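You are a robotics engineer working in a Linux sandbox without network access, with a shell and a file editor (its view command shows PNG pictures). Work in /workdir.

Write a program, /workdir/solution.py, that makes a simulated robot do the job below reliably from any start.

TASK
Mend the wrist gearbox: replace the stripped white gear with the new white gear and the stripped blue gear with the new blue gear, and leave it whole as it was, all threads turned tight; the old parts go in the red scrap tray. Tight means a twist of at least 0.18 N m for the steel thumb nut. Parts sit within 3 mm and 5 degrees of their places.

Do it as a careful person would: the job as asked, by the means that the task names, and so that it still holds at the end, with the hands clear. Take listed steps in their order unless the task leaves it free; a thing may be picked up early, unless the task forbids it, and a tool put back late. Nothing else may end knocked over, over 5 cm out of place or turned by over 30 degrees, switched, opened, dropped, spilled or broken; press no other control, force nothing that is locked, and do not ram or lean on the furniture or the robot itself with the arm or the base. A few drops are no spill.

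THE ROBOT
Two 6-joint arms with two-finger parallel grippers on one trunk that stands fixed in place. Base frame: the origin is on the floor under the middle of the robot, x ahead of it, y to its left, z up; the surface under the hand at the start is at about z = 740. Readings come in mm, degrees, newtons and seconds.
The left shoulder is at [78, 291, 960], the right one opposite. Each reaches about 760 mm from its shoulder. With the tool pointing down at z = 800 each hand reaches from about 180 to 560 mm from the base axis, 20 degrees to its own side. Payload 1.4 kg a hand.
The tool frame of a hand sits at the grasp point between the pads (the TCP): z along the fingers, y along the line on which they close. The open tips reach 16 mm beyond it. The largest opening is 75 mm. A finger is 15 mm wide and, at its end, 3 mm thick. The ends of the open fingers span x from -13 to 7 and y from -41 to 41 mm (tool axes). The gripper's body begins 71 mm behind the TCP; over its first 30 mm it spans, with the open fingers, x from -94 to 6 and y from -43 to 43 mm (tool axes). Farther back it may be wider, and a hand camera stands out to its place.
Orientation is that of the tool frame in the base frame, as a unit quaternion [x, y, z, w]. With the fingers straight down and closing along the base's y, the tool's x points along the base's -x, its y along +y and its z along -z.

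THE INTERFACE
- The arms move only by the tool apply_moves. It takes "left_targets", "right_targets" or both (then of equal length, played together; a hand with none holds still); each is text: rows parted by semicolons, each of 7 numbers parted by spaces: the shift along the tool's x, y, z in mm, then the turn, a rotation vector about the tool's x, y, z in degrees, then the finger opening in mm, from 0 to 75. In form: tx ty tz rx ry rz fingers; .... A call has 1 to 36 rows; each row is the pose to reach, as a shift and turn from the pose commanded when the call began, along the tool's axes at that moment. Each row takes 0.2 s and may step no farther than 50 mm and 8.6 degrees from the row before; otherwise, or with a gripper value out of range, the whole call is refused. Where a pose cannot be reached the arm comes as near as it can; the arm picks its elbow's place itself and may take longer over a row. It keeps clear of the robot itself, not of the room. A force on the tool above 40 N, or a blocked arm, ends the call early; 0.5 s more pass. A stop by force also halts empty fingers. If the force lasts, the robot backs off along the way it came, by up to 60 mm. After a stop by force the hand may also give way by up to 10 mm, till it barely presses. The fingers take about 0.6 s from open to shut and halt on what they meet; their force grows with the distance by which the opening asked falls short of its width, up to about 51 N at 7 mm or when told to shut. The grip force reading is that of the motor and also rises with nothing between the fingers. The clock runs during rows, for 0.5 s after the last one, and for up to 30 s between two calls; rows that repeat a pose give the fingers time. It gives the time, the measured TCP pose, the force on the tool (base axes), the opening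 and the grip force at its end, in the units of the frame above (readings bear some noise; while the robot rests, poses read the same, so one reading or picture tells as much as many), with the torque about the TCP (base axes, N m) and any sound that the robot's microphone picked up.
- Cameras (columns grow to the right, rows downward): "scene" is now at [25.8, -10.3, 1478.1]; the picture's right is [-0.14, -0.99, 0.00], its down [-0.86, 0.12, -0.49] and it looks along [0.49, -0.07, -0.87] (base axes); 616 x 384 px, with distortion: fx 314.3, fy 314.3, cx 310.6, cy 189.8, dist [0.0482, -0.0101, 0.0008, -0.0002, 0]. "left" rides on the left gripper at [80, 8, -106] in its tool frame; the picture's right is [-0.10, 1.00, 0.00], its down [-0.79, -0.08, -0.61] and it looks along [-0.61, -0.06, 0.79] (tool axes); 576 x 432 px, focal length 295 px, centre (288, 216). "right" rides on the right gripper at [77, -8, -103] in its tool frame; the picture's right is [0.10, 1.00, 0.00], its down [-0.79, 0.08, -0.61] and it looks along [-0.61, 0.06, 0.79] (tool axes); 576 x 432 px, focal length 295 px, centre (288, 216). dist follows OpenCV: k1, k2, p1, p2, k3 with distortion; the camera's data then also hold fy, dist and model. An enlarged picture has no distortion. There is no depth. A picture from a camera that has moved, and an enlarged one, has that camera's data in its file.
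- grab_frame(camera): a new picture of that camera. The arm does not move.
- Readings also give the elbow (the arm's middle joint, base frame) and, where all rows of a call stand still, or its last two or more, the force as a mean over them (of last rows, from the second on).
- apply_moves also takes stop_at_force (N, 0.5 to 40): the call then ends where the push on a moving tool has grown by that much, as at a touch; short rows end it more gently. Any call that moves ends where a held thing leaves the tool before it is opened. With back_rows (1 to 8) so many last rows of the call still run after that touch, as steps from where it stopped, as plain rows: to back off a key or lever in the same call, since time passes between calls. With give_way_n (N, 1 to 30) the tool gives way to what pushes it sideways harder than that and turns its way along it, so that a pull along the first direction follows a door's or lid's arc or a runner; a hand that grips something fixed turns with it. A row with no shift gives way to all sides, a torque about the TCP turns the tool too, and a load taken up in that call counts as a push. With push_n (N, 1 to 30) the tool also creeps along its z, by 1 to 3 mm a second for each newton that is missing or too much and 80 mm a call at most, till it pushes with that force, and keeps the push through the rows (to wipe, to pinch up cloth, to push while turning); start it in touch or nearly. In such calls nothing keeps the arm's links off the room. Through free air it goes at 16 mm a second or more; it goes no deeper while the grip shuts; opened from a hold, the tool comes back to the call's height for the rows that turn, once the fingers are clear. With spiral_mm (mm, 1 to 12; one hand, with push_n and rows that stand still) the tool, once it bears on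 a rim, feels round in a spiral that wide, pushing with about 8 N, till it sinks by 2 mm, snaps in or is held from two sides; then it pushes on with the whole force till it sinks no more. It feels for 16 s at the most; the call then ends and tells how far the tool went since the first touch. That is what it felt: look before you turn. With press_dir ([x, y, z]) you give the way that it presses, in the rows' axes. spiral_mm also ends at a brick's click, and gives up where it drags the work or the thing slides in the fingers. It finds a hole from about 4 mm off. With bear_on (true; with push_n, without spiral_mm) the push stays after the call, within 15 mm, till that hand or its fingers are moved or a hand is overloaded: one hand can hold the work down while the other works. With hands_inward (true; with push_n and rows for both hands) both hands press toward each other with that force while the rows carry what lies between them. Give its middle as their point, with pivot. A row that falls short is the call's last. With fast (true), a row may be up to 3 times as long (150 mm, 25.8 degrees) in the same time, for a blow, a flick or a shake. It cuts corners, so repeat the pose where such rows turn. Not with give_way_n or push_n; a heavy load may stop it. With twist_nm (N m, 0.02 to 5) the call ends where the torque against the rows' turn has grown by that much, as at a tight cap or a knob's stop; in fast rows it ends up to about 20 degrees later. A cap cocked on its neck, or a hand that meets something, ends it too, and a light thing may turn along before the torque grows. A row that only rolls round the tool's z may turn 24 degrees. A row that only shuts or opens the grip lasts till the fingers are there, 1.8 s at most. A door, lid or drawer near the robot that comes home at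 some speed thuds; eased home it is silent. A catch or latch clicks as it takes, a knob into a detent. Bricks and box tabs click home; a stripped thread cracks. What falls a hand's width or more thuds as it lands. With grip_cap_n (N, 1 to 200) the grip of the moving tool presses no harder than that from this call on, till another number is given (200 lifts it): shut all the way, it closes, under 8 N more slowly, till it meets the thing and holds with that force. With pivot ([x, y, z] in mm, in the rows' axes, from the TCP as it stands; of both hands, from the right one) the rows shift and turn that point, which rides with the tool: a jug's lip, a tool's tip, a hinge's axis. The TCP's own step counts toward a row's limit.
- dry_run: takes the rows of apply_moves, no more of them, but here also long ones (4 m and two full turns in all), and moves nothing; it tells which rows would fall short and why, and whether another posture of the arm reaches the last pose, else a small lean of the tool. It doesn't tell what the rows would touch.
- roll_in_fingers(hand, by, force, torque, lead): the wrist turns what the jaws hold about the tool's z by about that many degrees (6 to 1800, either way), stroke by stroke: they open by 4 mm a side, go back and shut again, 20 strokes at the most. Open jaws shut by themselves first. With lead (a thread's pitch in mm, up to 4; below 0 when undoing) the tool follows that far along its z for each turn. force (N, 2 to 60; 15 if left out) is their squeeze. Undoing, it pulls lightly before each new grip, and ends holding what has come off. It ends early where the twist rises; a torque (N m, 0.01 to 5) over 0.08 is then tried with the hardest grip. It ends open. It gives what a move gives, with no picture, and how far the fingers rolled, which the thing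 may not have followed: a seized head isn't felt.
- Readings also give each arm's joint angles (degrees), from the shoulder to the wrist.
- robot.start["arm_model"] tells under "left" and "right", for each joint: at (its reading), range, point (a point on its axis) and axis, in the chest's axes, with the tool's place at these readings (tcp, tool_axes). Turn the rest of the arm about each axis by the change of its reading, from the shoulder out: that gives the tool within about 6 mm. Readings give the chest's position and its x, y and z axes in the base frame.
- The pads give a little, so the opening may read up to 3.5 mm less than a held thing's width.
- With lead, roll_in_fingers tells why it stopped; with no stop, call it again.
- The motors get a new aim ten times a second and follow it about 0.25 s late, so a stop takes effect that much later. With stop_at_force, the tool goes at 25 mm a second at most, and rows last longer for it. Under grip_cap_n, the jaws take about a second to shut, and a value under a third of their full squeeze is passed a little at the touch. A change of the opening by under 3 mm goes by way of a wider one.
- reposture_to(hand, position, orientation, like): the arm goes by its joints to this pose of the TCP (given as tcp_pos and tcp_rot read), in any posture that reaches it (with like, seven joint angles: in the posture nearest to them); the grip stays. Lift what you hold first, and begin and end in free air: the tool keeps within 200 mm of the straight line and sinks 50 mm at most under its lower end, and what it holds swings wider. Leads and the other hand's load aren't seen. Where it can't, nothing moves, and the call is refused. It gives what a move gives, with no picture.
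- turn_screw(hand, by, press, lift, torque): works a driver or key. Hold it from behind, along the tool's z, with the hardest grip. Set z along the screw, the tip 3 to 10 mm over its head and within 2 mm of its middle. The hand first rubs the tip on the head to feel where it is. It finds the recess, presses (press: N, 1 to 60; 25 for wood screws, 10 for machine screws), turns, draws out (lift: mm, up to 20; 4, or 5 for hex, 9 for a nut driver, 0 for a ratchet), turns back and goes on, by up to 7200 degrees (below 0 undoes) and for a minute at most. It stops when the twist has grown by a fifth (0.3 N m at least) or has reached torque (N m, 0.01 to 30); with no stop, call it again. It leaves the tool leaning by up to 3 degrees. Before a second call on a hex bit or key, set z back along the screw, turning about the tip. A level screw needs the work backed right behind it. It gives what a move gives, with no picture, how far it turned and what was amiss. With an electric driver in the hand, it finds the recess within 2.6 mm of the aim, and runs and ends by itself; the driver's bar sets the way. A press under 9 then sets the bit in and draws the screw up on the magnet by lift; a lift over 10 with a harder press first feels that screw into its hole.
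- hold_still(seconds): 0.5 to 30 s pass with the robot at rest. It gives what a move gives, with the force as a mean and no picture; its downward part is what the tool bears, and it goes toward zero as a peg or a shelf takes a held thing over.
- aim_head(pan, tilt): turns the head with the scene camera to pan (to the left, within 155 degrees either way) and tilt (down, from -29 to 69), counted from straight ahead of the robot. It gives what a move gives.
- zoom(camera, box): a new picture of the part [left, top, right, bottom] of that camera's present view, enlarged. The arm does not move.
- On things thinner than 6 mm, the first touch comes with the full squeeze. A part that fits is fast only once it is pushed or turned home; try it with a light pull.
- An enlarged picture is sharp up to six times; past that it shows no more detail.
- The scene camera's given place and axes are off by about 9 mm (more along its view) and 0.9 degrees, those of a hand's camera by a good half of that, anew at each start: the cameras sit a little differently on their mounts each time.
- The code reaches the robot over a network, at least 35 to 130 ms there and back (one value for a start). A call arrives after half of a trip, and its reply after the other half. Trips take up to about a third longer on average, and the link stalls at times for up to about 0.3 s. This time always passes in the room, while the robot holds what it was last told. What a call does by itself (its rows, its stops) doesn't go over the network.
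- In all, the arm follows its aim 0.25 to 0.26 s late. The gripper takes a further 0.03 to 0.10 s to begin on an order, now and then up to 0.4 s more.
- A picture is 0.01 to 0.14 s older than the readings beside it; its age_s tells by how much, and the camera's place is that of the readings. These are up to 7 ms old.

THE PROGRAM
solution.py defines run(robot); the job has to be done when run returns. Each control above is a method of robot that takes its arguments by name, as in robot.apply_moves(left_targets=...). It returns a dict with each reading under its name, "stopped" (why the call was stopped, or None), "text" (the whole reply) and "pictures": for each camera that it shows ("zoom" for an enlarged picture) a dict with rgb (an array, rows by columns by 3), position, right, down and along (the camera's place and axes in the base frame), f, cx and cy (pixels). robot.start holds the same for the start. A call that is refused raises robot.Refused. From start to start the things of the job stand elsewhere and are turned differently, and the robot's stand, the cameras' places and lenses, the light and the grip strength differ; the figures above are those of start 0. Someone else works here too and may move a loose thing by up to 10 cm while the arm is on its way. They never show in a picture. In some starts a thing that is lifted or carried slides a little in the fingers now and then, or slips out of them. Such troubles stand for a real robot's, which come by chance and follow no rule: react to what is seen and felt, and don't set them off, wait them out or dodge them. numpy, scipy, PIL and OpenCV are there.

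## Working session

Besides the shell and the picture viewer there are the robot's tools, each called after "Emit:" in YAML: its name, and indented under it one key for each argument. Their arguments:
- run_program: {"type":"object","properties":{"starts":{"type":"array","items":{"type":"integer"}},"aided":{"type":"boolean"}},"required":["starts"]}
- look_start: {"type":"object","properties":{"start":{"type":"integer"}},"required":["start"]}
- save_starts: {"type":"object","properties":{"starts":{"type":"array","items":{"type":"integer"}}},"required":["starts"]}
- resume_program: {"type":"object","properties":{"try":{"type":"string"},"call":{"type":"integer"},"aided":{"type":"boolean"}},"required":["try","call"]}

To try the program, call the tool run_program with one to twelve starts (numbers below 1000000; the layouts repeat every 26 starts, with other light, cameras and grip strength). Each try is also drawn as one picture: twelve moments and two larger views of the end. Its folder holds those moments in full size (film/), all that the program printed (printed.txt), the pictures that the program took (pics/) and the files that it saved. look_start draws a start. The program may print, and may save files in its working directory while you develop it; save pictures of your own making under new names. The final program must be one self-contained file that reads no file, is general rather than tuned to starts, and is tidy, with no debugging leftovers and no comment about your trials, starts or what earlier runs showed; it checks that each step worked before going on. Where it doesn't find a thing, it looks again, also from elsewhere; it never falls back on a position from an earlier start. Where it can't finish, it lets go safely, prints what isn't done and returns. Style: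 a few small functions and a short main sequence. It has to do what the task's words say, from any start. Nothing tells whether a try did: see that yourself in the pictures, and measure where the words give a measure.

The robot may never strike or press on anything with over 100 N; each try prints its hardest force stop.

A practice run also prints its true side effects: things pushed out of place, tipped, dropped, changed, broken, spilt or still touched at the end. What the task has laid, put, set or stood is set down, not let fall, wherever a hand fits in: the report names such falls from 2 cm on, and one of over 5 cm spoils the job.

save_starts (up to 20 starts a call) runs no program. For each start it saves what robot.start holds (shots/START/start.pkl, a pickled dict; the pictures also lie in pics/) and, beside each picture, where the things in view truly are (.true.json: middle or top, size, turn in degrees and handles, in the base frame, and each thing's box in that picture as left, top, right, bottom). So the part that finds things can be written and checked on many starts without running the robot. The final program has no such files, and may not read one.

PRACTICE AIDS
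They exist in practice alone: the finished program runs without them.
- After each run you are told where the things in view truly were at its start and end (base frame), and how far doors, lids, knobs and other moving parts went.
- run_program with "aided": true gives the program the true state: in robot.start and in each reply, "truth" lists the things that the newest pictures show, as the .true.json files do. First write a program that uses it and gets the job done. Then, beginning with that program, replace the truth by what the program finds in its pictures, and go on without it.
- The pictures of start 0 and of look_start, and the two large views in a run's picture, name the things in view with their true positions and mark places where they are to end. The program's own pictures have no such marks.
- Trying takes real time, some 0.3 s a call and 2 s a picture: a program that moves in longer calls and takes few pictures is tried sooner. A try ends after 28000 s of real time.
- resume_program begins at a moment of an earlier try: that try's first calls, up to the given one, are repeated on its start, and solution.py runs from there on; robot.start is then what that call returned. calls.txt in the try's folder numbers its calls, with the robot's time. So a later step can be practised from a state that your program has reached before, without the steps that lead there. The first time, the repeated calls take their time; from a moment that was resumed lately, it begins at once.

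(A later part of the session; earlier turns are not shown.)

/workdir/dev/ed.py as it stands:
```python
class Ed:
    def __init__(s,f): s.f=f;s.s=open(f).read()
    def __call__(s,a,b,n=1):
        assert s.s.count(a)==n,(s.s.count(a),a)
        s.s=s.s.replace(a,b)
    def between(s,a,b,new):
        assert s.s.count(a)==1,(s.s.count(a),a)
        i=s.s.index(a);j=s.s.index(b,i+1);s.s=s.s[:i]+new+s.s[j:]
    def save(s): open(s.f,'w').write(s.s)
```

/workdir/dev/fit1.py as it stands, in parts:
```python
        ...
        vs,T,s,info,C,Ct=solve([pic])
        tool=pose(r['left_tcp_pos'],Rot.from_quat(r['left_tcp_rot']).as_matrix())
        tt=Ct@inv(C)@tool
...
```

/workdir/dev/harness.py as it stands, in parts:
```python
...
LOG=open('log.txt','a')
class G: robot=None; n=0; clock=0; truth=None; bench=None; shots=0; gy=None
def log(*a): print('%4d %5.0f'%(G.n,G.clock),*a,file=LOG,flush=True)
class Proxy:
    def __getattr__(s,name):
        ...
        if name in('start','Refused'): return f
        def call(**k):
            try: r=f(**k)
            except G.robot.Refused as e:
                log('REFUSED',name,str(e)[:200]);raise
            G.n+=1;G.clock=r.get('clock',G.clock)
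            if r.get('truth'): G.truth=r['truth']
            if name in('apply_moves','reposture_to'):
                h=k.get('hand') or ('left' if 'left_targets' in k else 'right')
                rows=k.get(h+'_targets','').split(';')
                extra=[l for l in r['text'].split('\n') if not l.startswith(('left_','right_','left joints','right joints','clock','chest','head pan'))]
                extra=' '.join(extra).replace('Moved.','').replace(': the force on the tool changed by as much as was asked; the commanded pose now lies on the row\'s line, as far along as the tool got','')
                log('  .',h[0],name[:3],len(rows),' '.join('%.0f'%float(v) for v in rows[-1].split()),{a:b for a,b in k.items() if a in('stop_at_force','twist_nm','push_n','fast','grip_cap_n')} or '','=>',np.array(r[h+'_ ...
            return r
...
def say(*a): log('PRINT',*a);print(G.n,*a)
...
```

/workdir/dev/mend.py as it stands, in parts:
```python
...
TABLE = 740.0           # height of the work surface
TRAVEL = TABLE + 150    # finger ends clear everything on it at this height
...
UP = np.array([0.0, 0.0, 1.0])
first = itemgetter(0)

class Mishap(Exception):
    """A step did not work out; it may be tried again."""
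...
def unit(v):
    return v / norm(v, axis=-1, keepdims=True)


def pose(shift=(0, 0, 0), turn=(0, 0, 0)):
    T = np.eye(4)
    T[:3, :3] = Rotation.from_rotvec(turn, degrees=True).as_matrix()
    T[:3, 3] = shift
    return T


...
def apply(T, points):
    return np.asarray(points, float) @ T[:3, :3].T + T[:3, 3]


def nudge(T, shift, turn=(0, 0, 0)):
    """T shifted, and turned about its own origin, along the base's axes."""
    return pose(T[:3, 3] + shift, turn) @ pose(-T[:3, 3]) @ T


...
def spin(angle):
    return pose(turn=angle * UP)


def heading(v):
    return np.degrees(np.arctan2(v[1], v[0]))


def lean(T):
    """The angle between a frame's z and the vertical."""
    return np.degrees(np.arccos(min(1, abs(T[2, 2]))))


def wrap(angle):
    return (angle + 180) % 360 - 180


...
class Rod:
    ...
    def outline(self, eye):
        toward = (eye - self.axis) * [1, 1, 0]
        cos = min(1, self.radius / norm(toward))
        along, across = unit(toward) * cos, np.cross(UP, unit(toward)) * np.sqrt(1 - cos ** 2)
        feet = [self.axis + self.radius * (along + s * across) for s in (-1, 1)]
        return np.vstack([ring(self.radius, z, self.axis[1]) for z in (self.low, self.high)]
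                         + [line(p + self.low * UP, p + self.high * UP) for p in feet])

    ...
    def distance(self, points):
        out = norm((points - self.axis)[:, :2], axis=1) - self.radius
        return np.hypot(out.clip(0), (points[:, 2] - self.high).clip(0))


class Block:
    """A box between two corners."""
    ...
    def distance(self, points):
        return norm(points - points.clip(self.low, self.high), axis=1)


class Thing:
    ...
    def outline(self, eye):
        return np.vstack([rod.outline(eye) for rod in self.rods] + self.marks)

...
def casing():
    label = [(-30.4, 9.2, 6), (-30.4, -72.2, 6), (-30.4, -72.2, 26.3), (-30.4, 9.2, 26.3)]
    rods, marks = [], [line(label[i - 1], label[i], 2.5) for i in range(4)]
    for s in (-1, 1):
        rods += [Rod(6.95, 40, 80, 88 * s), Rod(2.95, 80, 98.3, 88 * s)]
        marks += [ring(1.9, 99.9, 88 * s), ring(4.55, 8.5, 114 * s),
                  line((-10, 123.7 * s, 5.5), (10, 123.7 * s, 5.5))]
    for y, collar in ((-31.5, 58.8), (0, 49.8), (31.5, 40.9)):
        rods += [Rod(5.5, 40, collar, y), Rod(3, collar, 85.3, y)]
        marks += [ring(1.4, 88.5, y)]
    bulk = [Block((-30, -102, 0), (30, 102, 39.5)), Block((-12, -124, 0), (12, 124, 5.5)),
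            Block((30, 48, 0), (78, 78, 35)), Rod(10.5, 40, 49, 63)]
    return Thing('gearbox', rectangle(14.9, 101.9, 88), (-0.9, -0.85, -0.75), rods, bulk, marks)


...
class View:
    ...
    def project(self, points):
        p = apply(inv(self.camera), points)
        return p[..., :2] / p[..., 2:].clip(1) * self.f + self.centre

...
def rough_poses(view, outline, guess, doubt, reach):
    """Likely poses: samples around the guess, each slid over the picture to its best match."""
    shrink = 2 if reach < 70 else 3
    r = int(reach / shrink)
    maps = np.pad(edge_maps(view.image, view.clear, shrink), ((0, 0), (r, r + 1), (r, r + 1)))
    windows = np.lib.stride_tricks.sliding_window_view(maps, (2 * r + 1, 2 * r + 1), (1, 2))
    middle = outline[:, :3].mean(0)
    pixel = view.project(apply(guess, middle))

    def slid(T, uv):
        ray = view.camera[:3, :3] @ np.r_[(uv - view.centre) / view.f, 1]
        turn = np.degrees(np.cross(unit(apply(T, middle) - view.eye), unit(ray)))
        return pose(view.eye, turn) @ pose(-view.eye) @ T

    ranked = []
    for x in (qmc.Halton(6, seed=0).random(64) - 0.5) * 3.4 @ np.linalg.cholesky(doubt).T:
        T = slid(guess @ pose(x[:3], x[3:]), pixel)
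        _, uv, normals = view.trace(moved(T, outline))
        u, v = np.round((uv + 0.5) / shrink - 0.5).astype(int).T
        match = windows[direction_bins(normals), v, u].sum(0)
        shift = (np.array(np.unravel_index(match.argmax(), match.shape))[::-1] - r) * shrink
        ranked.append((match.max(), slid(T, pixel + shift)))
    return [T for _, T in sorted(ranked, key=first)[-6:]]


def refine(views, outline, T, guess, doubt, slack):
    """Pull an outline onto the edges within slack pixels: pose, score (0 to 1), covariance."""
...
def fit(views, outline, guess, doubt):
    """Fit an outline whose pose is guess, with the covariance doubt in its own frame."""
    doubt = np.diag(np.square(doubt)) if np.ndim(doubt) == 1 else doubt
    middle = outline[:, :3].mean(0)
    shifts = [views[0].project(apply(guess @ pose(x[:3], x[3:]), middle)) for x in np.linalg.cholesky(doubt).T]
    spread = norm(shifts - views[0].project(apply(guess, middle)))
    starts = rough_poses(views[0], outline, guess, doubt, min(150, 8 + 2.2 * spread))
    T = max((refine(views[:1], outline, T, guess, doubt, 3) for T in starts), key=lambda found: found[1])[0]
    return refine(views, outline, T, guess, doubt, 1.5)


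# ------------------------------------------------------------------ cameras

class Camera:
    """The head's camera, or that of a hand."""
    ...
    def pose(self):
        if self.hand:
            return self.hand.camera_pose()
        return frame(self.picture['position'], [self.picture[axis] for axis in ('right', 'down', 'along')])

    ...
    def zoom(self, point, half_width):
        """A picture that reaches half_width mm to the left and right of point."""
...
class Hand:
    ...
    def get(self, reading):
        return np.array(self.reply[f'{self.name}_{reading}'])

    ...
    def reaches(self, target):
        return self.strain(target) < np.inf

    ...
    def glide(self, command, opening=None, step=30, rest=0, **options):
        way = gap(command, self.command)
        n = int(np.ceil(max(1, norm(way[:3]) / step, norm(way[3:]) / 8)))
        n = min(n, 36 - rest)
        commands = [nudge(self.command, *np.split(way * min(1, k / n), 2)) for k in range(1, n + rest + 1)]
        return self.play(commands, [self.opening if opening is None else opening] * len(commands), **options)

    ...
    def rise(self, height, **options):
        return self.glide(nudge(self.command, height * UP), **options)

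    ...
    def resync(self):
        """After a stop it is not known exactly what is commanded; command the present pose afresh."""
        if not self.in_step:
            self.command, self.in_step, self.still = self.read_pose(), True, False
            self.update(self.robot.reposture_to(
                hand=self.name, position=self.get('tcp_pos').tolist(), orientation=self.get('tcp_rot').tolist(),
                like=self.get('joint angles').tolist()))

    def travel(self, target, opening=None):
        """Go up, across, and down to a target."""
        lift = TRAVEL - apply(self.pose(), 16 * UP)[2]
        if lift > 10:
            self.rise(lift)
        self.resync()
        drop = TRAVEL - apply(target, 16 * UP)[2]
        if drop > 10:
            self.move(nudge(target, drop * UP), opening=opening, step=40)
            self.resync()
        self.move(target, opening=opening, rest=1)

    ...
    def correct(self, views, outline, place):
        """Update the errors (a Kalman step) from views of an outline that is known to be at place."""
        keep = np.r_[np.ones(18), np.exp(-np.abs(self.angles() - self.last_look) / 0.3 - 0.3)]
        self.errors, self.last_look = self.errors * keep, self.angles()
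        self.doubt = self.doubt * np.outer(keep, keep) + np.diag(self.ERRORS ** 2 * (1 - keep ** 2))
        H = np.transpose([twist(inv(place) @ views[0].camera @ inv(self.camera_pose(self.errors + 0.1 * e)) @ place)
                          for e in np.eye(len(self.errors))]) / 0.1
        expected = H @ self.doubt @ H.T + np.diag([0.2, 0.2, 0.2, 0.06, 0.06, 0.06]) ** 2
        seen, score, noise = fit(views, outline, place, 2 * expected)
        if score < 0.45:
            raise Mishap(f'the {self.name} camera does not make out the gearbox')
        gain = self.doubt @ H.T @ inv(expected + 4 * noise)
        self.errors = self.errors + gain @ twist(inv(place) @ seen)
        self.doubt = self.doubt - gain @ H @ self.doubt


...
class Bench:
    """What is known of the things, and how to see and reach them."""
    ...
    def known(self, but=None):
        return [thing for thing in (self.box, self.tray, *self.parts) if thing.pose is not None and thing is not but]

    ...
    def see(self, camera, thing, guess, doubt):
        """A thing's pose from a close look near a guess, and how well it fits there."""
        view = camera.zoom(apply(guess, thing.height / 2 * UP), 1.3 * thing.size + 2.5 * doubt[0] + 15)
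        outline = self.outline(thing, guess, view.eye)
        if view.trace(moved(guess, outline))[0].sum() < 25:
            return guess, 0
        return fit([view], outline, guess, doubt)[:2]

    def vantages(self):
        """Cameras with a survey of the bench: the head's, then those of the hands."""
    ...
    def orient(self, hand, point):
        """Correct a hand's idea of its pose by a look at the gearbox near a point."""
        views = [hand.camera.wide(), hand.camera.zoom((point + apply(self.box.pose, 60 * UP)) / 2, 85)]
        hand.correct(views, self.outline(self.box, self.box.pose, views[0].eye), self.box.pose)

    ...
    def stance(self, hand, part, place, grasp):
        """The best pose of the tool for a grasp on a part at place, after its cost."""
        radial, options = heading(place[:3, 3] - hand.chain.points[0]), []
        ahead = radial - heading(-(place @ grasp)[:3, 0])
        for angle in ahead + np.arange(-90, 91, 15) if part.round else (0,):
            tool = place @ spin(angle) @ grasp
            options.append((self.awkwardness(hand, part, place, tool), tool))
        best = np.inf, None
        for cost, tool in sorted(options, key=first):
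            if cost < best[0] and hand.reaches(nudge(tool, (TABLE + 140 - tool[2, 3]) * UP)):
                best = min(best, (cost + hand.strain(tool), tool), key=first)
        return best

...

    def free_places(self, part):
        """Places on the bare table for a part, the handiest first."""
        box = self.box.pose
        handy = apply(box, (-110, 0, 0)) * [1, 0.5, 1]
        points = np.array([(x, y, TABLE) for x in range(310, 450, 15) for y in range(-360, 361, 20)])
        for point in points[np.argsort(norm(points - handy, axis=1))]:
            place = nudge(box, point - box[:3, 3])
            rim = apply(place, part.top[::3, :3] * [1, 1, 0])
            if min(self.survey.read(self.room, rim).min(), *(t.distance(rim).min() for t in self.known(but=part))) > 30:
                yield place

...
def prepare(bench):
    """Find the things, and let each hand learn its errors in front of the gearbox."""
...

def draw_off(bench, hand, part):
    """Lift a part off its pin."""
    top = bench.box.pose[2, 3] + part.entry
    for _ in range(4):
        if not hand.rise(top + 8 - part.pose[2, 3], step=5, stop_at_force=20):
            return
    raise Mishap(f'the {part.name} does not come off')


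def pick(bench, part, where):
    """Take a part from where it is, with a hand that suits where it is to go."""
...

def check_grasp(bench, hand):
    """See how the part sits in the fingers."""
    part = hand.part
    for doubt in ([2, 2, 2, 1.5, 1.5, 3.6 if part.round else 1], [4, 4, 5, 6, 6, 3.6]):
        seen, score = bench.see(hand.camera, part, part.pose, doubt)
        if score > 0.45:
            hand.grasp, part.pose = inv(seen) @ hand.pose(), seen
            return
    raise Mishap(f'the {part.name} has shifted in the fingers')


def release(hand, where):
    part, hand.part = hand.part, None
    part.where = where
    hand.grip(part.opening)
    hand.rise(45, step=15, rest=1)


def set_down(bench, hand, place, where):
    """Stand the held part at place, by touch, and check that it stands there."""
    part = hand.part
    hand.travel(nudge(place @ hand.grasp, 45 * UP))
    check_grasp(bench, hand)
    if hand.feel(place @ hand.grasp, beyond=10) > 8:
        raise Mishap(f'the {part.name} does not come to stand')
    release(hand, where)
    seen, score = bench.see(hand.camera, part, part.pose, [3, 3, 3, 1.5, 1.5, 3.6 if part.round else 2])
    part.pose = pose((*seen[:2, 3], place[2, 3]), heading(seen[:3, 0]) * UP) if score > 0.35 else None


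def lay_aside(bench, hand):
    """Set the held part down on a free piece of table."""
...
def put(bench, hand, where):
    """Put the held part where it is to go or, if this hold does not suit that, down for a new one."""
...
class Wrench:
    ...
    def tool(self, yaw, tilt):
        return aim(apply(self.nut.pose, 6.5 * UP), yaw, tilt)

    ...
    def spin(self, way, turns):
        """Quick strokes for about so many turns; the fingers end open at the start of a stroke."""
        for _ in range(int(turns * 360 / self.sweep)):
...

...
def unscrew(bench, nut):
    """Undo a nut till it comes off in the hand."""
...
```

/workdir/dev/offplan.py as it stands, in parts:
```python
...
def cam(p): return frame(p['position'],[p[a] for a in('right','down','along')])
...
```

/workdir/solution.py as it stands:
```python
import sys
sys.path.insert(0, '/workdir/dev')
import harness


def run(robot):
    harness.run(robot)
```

```bash
cd /workdir; grep -h " mount " runs/022_*/log.txt | awk '{$1="";$2="";print}' | sort | tr '\n' ';'; echo; for f in runs/022_*/log.txt; do echo $f $(grep "see .* red scrap" $f | grep -v scene | sed 's/.*est-true//' | tr -d '\n' | sed 's/  */ /g'); done; grep -h "line_up .* to seat" runs/022_*/log.txt | sed 's/.*line_up //; s/to seat//; s/[][]//g' | awk '{n=NF; print $(n-5),$(n-4),$(n-2),$(n-1)}' | python3 -c "
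import sys,numpy as np
a=np.loadtxt(sys.stdin);print(len(a),np.percentile(np.hypot(a[:,0],a[:,1]),[50,75,90,100]),np.percentile(np.hypot(a[:,2],a[:,3]),[50,75,90,100]))"
```

```text
  mount left 0.73 [ 78.1 12.1 -107.1];  mount left 0.73 [ 80.8 9.1 -110.7];  mount left 0.79 [ 88.6 -1.3 -113.9];  mount left 0.80 [ 77.4 7.8 -99.5];  mount left 0.80 [ 79.5 7.8 -103.2];  mount left 0.80 [ 81.6 6.6 -105. ];  mount left 0.80 [ 83.4 4. -107.4];  mount left 0.82 [ 78.2 10.5 -113.6];  mount right 0.71 [ 82.2 -6.6 -102.4];  mount right 0.73 [ 86.3 -8.3 -116. ];  mount right 0.73 [ 87.2 -5.9 -115.4];  mount right 0.77 [ 75.8 -0.7 -100.2];  mount right 0.78 [ 78.1 -5. -96.5];  mount right 0.78 [ 81.8 -7.4 -107.9];  mount right 0.80 [ 77.5 -8.9 -110.2];  mount right 0.80 [ 81.7 -10.7 -103.7];  mount right 0.90 [ 77.9 -5.1 -96.5];
runs/022_start1/log.txt [-2.8 -2.2 1. ] [-0.9 -2.4 -2. ]
runs/022_start17/log.txt [-2.6 0.5 -0.8] [-0.8 -0.8 -3. ]
runs/022_start19/log.txt
runs/022_start3/log.txt [ 2.8 1.7 -1.7] [ 3.6 -0.4 -0.8]
runs/022_start4/log.txt [-5.4 -1.5 -1.2] [-5.5 -0. -1.8]
runs/022_start57/log.txt [-4.4 -0.4 -0.7] [-4.7 -1.5 -1.3]
runs/022_start6/log.txt [-3. 6.7 -9.1] [-1.6 3.5 -9.4]
runs/022_start68/log.txt [-4.6 -1.3 1.3] [-3. -2.8 -2.7]
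37 [0.4        0.50990195 0.9939697  1.74642492] [0.2        0.2236068  0.31622777 0.53851648]
```

```bash
cd /workdir; cp dev/mend.py dev/mend_v1.py; PYTHONPATH=dev python3 - <<'E'
from ed import Ed
rep=Ed('dev/mend.py')
rep("Block((30, 48, 0), (78, 78, 35))","Block((30, 48, 0), (83, 78, 36))")
rep.between("""    middle = outline[:, :3].mean(0)
    shifts =""","""

# ------------------------------------------------------------------ cameras""","""    middle, best = outline[:, :3].mean(0), (guess, -1, doubt)
    shifts = [views[0].project(apply(guess @ pose(x[:3], x[3:]), middle)) for x in np.linalg.cholesky(doubt).T]
    spread = norm(shifts - views[0].project(apply(guess, middle)))
    for share in (1, 0.5, 0.25):
        starts = rough_poses(views[0], outline, best[0], doubt * share ** 2, min(150, 8 + 2.2 * share * spread))
        T = max((refine(views[:1], outline, T, guess, doubt, 3) for T in starts), key=second)[0]
        best = max(best, refine(views, outline, T, guess, doubt, 1.5), key=second)
        if not 0.25 < best[1] < 0.62:
            break
    return best
""")
rep("first = itemgetter(0)","first, second = itemgetter(0), itemgetter(1)")
rep("""        if score < 0.45:
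            raise Mishap(f'the {self.name} camera does not make out the gearbox')""","""        if score < 0.5:
            self.doubt = self.doubt + np.diag(0.3 * self.ERRORS) ** 2
            raise Mishap(f'the {self.name} camera does not make out the gearbox')""")
rep("""        lift = TRAVEL - apply(self.pose(), 16 * UP)[2]
        if lift > 10:
            self.rise(lift)
        self.resync()
""","""        for inward in (0, 25, 25):
            ends = apply(self.pose(), 16 * UP)
            if ends[2] < TRAVEL - 10:
                way = (TRAVEL - ends[2]) * UP + inward * unit((self.chain.points[0] - ends) * [1, 1, 0])
                self.glide(nudge(self.command, way))
            self.resync()
""")
rep('''"""Go up, across, and down to a target."""''','''"""Go up (and inward, at the end of the arm's reach), across, and down to a target."""''')
rep("(TABLE + 140 - tool[2, 3]) * UP)):","(TRAVEL - tool[2, 3]) * UP)):")
rep("""    def free_places(self, part):""","""    def way_out(self, part):
        \"\"\"The sideways shift after which a part can be lifted past its neighbours.\"\"\"
        column = np.vstack([apply(part.pose, part.top[::3, :3]) + height * UP for height in (8, 30, 60)])
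        shifts = [apply(spin(angle), (length, 0, 0)) for length in (0, 8, 16, 24) for angle in range(0, 360, 30)]
        return max(shifts, key=lambda shift: min(7, *(other.distance(column + shift).min() for other in
                                                      self.known(but=part))) - 0.05 * norm(shift))

    def free_places(self, part):""")
rep("""        draw_off(bench, hand, part)
    part.where = 'hand'
""","""        draw_off(bench, hand, part)
    else:
        hand.glide(nudge(hand.command, bench.way_out(part) + 2 * UP), step=8, stop_at_force=20)
    part.where = 'hand'
""")
rep.between("def check_grasp(bench, hand):","def release(hand, where):",'''def check_grasp(bench, hand):
    """See how the part sits in the fingers, where it may have slid or swung; whether it is made out."""
    part = hand.part
    for swing, doubt in [(0, 2)] + [(swing, 5) for swing in (0, 20, -20, 40, -40, 60, -60)]:
        guess = hand.pose() @ pose(12 * UP, (0, swing, 0)) @ pose(-12 * UP) @ inv(hand.grasp)
        seen, score = bench.see(hand.camera, part, guess, [doubt] * 5 + [3.6 if part.round else 1])
        if score > 0.42:
            swung = lean(inv(part.pose) @ seen) > 6
            hand.grasp, part.pose = inv(seen) @ hand.pose(), seen
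            if swung:
                raise Mishap(f'the {part.name} has swung in the fingers')
            return True
    return False


''')
rep("beyond=10) > 8:","beyond=15) > 18:")
rep("""    check_grasp(bench, hand)
    bench.orient(hand, seat[:3, 3])
    if part.round:
        over = over @ spin(wrap(heading(part.pose[:3, 0]) - heading(over[:3, 0])))
    if not hand.reaches(over @ hand.grasp):
        return lay_aside(bench, hand)
""","""    if not check_grasp(bench, hand):
        return lay_aside(bench, hand)
    bench.orient(hand, seat[:3, 3])
    if part.round:
        over = over @ spin(wrap(heading(part.pose[:3, 0]) - heading(over[:3, 0])))
""")
rep.save()
rep=Ed('dev/harness.py')
rep("class G: robot=None;","class G: rng=None; drop=None; robot=None;")
rep("""        def call(**k):
            try: r=f(**k)
""","""        def call(**k):
            dropped=inject(name,k)
            try: r=f(**k)
""")
rep("""            return r
        return call
""","""            if dropped:
                G.robot.hold_still(seconds=1);G.n+=2;r=G.robot.apply_moves(**{h+'_targets':'0 0 0 0 0 0 0'})
            return r
        return call
def inject(name,k):
    \"\"\"Practice only: let the held part go somewhere on its way.\"\"\"
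    if name!='apply_moves' or G.drop is None: return
    h=next((h for h in G.bench.hands if h.part and h.name+'_targets' in k),None)
    if h is None or 'push_n' in k: return
    rows=[r.split() for r in k[h.name+'_targets'].split(';')];last=np.zeros(3)
    if float(rows[0][6])>0: return
    for i,r in enumerate(rows):
        p=np.array(r[:3],float);G.drop-=norm(p-last);last=p
        if G.drop<0:
            for q in rows[i:]: q[6]='%.1f'%(h.part.width+10)
            k[h.name+'_targets']=';'.join(' '.join(q) for q in rows[:i+2]);G.drop=None
            G.lost=h.part;log('DROP',h.part.name,'about',apply(h.command@pose(p)@inv(h.grasp),(0,0,0)));return True
""")
rep.save()
E
cat > dev/drops.py <<'E'
import harness
from harness import *
def run(robot):
    G.robot=robot;bench=G.bench=Bench(Proxy());rng=np.random.default_rng(int(abs(robot.start['left_tcp_pos'][1])*10))
    prepare(bench);os.makedirs('drops',exist_ok=True)
    for k,(part,where) in enumerate([(bench.nuts[0],'table'),(bench.nuts[1],'table'),(bench.bar,'table'),(bench.brass,'table'),(bench.old_blue,'tray'),(bench.old_white,'tray'),(bench.new_white,'gearbox'),(bench.new_blue,'gearbox')]):
        try:
            if part in bench.nuts: unscrew(bench,part)
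            G.drop=rng.uniform(25,200) if where!='gearbox' else rng.uniform(60,330)
            hand=next((h for h in bench.hands if h.part is part),None) or pick(bench,part,where)
            put(bench,hand,where);say('not dropped',part.name);continue
        except Mishap as e:
            if 'slipped' not in str(e): say(e);continue
        except Stuck as e: say(e);break
        finally: G.drop=None
        at=(hand if hand.get('opening')<3 else [h for h in bench.hands if not h.parked][0]).pose()[:3,3] if 'hand' in dir() else None
        at=[h for h in bench.hands if not h.parked][0].pose()[:3,3]
        for _ in range(3):
            try: cam,S=next(bench.vantages());break
            except Mishap: pass
        z=cam.zoom(at*[1,1,0]+(TABLE+30)*UP,150);tr=G.truth
        name=part.name.replace('new ','').replace('left ','steel ').replace('right ','steel ')
        say(part.name,'tool',at.round(),[(t['centre'],t['tilt']) for t in tr if t['name']==name and 'centre' in t])
        pickle.dump((bench,k,at,S,z,tr,G.gy),open('drops/%d.pkl'%k,'wb'))
E
sed -i 's/harness/drops/' solution.py; python3 dev/offplan.py | cut -c1-620 | grep -E "start(68)|STUCK" | cut -c250-450
```

```text
ite: l y-20 t63 -> l y-29 t63 |new blue: l y-12 t46 -> l y-16 t46 |brass: r y23 t22 -> r y45 t22 |bar: r y90 t22 -> r y90 t22 |leftN: r y19 t22 -> r y14 t22 W:r t22 -31..89 |rightN: r y28 t22 -> r y8 t
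```

Emit:
run_program:
  starts: [8,10,11,18]
  aided: true

```text
start 8: the program ran to its end; ended at 417 s after 214 calls; force stops 0; side effects: gear white old on the floor; gear white old was dropped, not set down; gear blue old was dropped, not set down; picture: runs/023_start8/film.png
truly, at the start (base frame, mm): white gear middle [352.0, -94.0, 759.0], turned 135.0 degrees; blue gear middle [416.0, 302.0, 755.0], turned 67.0 degrees; brass gear middle [490.0, -132.0, 809.0], turned -90.0 degrees; bearing bar middle [490.0, -100.0, 824.0], turned -90.0 degrees; steel thumb nut middle [490.0, -12.0, 835.0], turned -90.0 degrees; steel thumb nut middle [490.0, -188.0, 835.0], turned -90.0 degrees; stripped white gear middle [490.0, -69.0, 800.0], turned -90.0 degrees; stripped blue gear middle [490.0, -100.0, 804.0], turned -90.0 degrees; red scrap tray top [490.0, -390.0, 744.0], turned -90.0 degrees; red scrap tray middle [490.0, -390.0, 754.0], turned -90.0 degrees; leaflet middle [718.0, -69.0, 873.0], turned -85.0 degrees
truly, at the end (base frame, mm): white gear middle [352.0, -94.0, 759.0], turned 135.0 degrees; blue gear middle [457.0, 159.0, 754.0], turned 51.0 degrees; brass gear middle [351.0, -170.0, 750.0], turned 119.0 degrees; bearing bar middle [432.0, -1.0, 744.0], turned -90.0 degrees; steel thumb nut middle [439.0, 58.0, 755.0], turned 77.0 degrees; steel thumb nut middle [437.0, -173.0, 747.0], turned 144.0 degrees; stripped white gear middle [151.0, -254.0, 19.0], turned 93.0 degrees; stripped blue gear middle [411.0, -134.0, 754.0], turned -94.0 degrees; red scrap tray top [490.0, -390.0, 744.0], turned -90.0 degrees; red scrap tray middle [490.0, -390.0, 754.0], turned -90.0 degrees
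79 left thumb nut tool [481.   4. 904.] [([488.0, -14.0, 843.0], 25), ([490.0, -188.0, 835.0], 0)]
119 right thumb nut tool [ 452. -129.  904.] [([488.0, -14.0, 843.0], 25), ([436.0, -174.0, 747.0], 180)]
138 bearing bar tool [397.  53. 904.] [([432.0, -1.0, 744.0], 0)]
155 brass gear tool [ 485. -122.  862.] [([490.0, -131.0, 809.0], 0)]
172 stripped blue gear tool [481. -85. 907.] [([411.0, -134.0, 754.0], 125)]
190 stripped white gear tool [ 456. -200.  909.] [([151.0, -254.0, 19.0], 0)]
194 the new white gear is not where it was
214 new blue gear tool [434. 133. 905.] [([457.0, 159.0, 754.0], 130)]

start 10: the program ran to its end; ended at 412 s after 223 calls; force stops 0; side effects: gear blue is still touched; gear nut0 is still touched; gear blue old was dropped, not set down; gear white old was dropped, not set down; picture: runs/023_start10/film.png
truly, at the start (base frame, mm): white gear middle [578.0, 236.0, 759.0], turned 122.0 degrees; blue gear middle [484.0, 146.0, 755.0], turned -49.0 degrees; brass gear middle [490.0, -82.0, 809.0], turned -90.0 degrees; bearing bar middle [490.0, -50.0, 824.0], turned -90.0 degrees; steel thumb nut middle [490.0, 38.0, 835.0], turned -90.0 degrees; steel thumb nut middle [490.0, -138.0, 835.0], turned -90.0 degrees; stripped white gear middle [490.0, -19.0, 800.0], turned -90.0 degrees; stripped blue gear middle [490.0, -50.0, 804.0], turned -90.0 degrees; red scrap tray top [490.0, -340.0, 744.0], turned -90.0 degrees; red scrap tray middle [490.0, -340.0, 754.0], turned -90.0 degrees
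truly, at the end (base frame, mm): white gear middle [578.0, 237.0, 759.0], turned 122.0 degrees; blue gear middle [487.0, 146.0, 755.0], turned -50.0 degrees; brass gear middle [472.0, -121.0, 795.0], turned 58.0 degrees; bearing bar middle [411.0, -38.0, 744.0], turned -98.0 degrees; steel thumb nut middle [114.0, -16.0, 147.0], turned -127.0 degrees; steel thumb nut middle [440.0, -91.0, 747.0], turned 48.0 degrees; stripped white gear middle [411.0, -82.0, 771.0], turned -79.0 degrees; stripped blue gear middle [431.0, -123.0, 754.0], turned -62.0 degrees; red scrap tray top [490.0, -340.0, 744.0], turned -90.0 degrees; red scrap tray middle [490.0, -340.0, 754.0], turned -90.0 degrees; leaflet middle [752.0, -68.0, 873.0], turned -90.0 degrees; parts bin middle [790.0, 450.0, 802.0], turned -87.0 degrees
80 left thumb nut tool [429.  17. 905.] [([114.0, -16.0, 147.0], 0), ([490.0, -138.0, 835.0], 0)]
120 right thumb nut tool [415. -69. 905.] [([114.0, -16.0, 147.0], 0), ([438.0, -91.0, 747.0], 0)]
140 bearing bar tool [369. -24. 904.] [([411.0, -38.0, 744.0], 0)]
157 brass gear tool [484. -80. 906.] [([490.0, -82.0, 809.0], 0)]
175 stripped blue gear tool [ 453. -191.  902.] [([432.0, -123.0, 754.0], 129)]
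195 stripped white gear tool [ 456. -159.  904.] [([411.0, -82.0, 771.0], 11)]
215 new white gear tool [569. 246. 881.] [([578.0, 237.0, 759.0], 0)]
223 the fingers missed the new blue gear

start 11: the program ran to its end; ended at 386 s after 203 calls; force stops 0; side effects: gear white old was dropped, not set down; gear blue old was dropped, not set down; picture: runs/023_start11/film.png
truly, at the start (base frame, mm): white gear middle [381.0, 21.0, 759.0], turned -105.0 degrees; blue gear middle [416.0, 376.0, 755.0], turned -72.0 degrees; brass gear middle [490.0, 18.0, 809.0], turned -90.0 degrees; bearing bar middle [490.0, 50.0, 824.0], turned -90.0 degrees; steel thumb nut middle [490.0, 138.0, 835.0], turned -90.0 degrees; steel thumb nut middle [490.0, -38.0, 835.0], turned -90.0 degrees; stripped white gear middle [490.0, 81.0, 800.0], turned -90.0 degrees; stripped blue gear middle [490.0, 50.0, 804.0], turned -90.0 degrees; red scrap tray top [490.0, -240.0, 744.0], turned -90.0 degrees; red scrap tray middle [490.0, -240.0, 754.0], turned -90.0 degrees; leaflet middle [727.0, 140.0, 873.0], turned -107.0 degrees
truly, at the end (base frame, mm): white gear middle [334.0, 37.0, 759.0], turned -85.0 degrees; blue gear middle [416.0, 376.0, 755.0], turned -72.0 degrees; brass gear middle [485.0, -12.0, 795.0], turned 100.0 degrees; bearing bar middle [424.0, -2.0, 744.0], turned -93.0 degrees; steel thumb nut middle [409.0, 255.0, 747.0], turned 150.0 degrees; steel thumb nut middle [380.0, 39.0, 747.0], turned 59.0 degrees; stripped white gear middle [562.0, 1.0, 755.0], turned -24.0 degrees; stripped blue gear middle [397.0, -7.0, 754.0], turned -55.0 degrees; red scrap tray top [490.0, -240.0, 744.0], turned -90.0 degrees; red scrap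 tray middle [490.0, -240.0, 754.0], turned -90.0 degrees; parts bin middle [790.0, 550.0, 802.0], turned -87.0 degrees; leaflet middle [727.0, 140.0, 873.0], turned -107.0 degrees
79 left thumb nut tool [475. 162. 905.] [([409.0, 255.0, 747.0], 180), ([490.0, -38.0, 835.0], 0)]
119 right thumb nut tool [392.  19. 906.] [([409.0, 255.0, 747.0], 180), ([380.0, 39.0, 747.0], 180)]
137 bearing bar tool [364. -24. 905.] [([424.0, -2.0, 744.0], 0)]
155 brass gear tool [477.  33. 862.] [([490.0, 18.0, 809.0], 0)]
173 stripped blue gear tool [447. -89. 905.] [([397.0, -7.0, 754.0], 125)]
192 stripped white gear tool [460.  21. 902.] [([562.0, 1.0, 755.0], 119)]
196 the new white gear is not where it was
203 the fingers do not get down to the new blue gear

start 18: the program ran to its end; ended at 416 s after 203 calls; force stops 0; side effects: gear nut1 on the floor; picture: runs/023_start18/film.png
truly, at the start (base frame, mm): white gear middle [452.0, 104.0, 759.0], turned 108.0 degrees; blue gear middle [575.0, 241.0, 755.0], turned -177.0 degrees; brass gear middle [490.0, -182.0, 809.0], turned -90.0 degrees; bearing bar middle [490.0, -150.0, 824.0], turned -90.0 degrees; steel thumb nut middle [490.0, -62.0, 835.0], turned -90.0 degrees; steel thumb nut middle [490.0, -238.0, 835.0], turned -90.0 degrees; stripped white gear middle [490.0, -119.0, 800.0], turned -90.0 degrees; stripped blue gear middle [490.0, -150.0, 804.0], turned -90.0 degrees; red scrap tray top [490.0, -440.0, 744.0], turned -90.0 degrees; red scrap tray middle [490.0, -440.0, 754.0], turned -90.0 degrees; leaflet middle [700.0, -188.0, 873.0], turned -80.0 degrees
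truly, at the end (base frame, mm): white gear middle [452.0, 104.0, 759.0], turned 108.0 degrees; blue gear middle [581.0, 187.0, 755.0], turned 151.0 degrees; brass gear middle [287.0, -101.0, 750.0], turned 167.0 degrees; bearing bar middle [380.0, -85.0, 744.0], turned -88.0 degrees; steel thumb nut middle [417.0, -68.0, 747.0], turned 13.0 degrees; steel thumb nut middle [895.0, -298.0, 7.0], turned 126.0 degrees; stripped white gear middle [490.0, -119.0, 800.0], turned -90.0 degrees; stripped blue gear middle [490.0, -150.0, 804.0], turned -90.0 degrees; red scrap tray top [490.0, -440.0, 744.0], turned -90.0 degrees; red scrap tray middle [490.0, -440.0, 754.0], turned -90.0 degrees
82 left thumb nut tool [491. -46. 905.] [([416.0, -68.0, 747.0], 0), ([490.0, -238.0, 835.0], 0)]
121 right thumb nut tool [ 489. -220.  905.] [([416.0, -68.0, 747.0], 0), ([490.0, -238.0, 841.0], 0)]
139 bearing bar tool [381. -65. 901.] [([380.0, -85.0, 744.0], 0)]
157 brass gear tool [ 436. -116.  907.] [([287.0, -101.0, 750.0], 180)]
165 the fingers missed the stripped blue gear
174 the fingers missed the stripped white gear
183 the fingers missed the new white gear
203 new blue gear tool [544. 157. 904.] [([581.0, 187.0, 755.0], 0)]
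```

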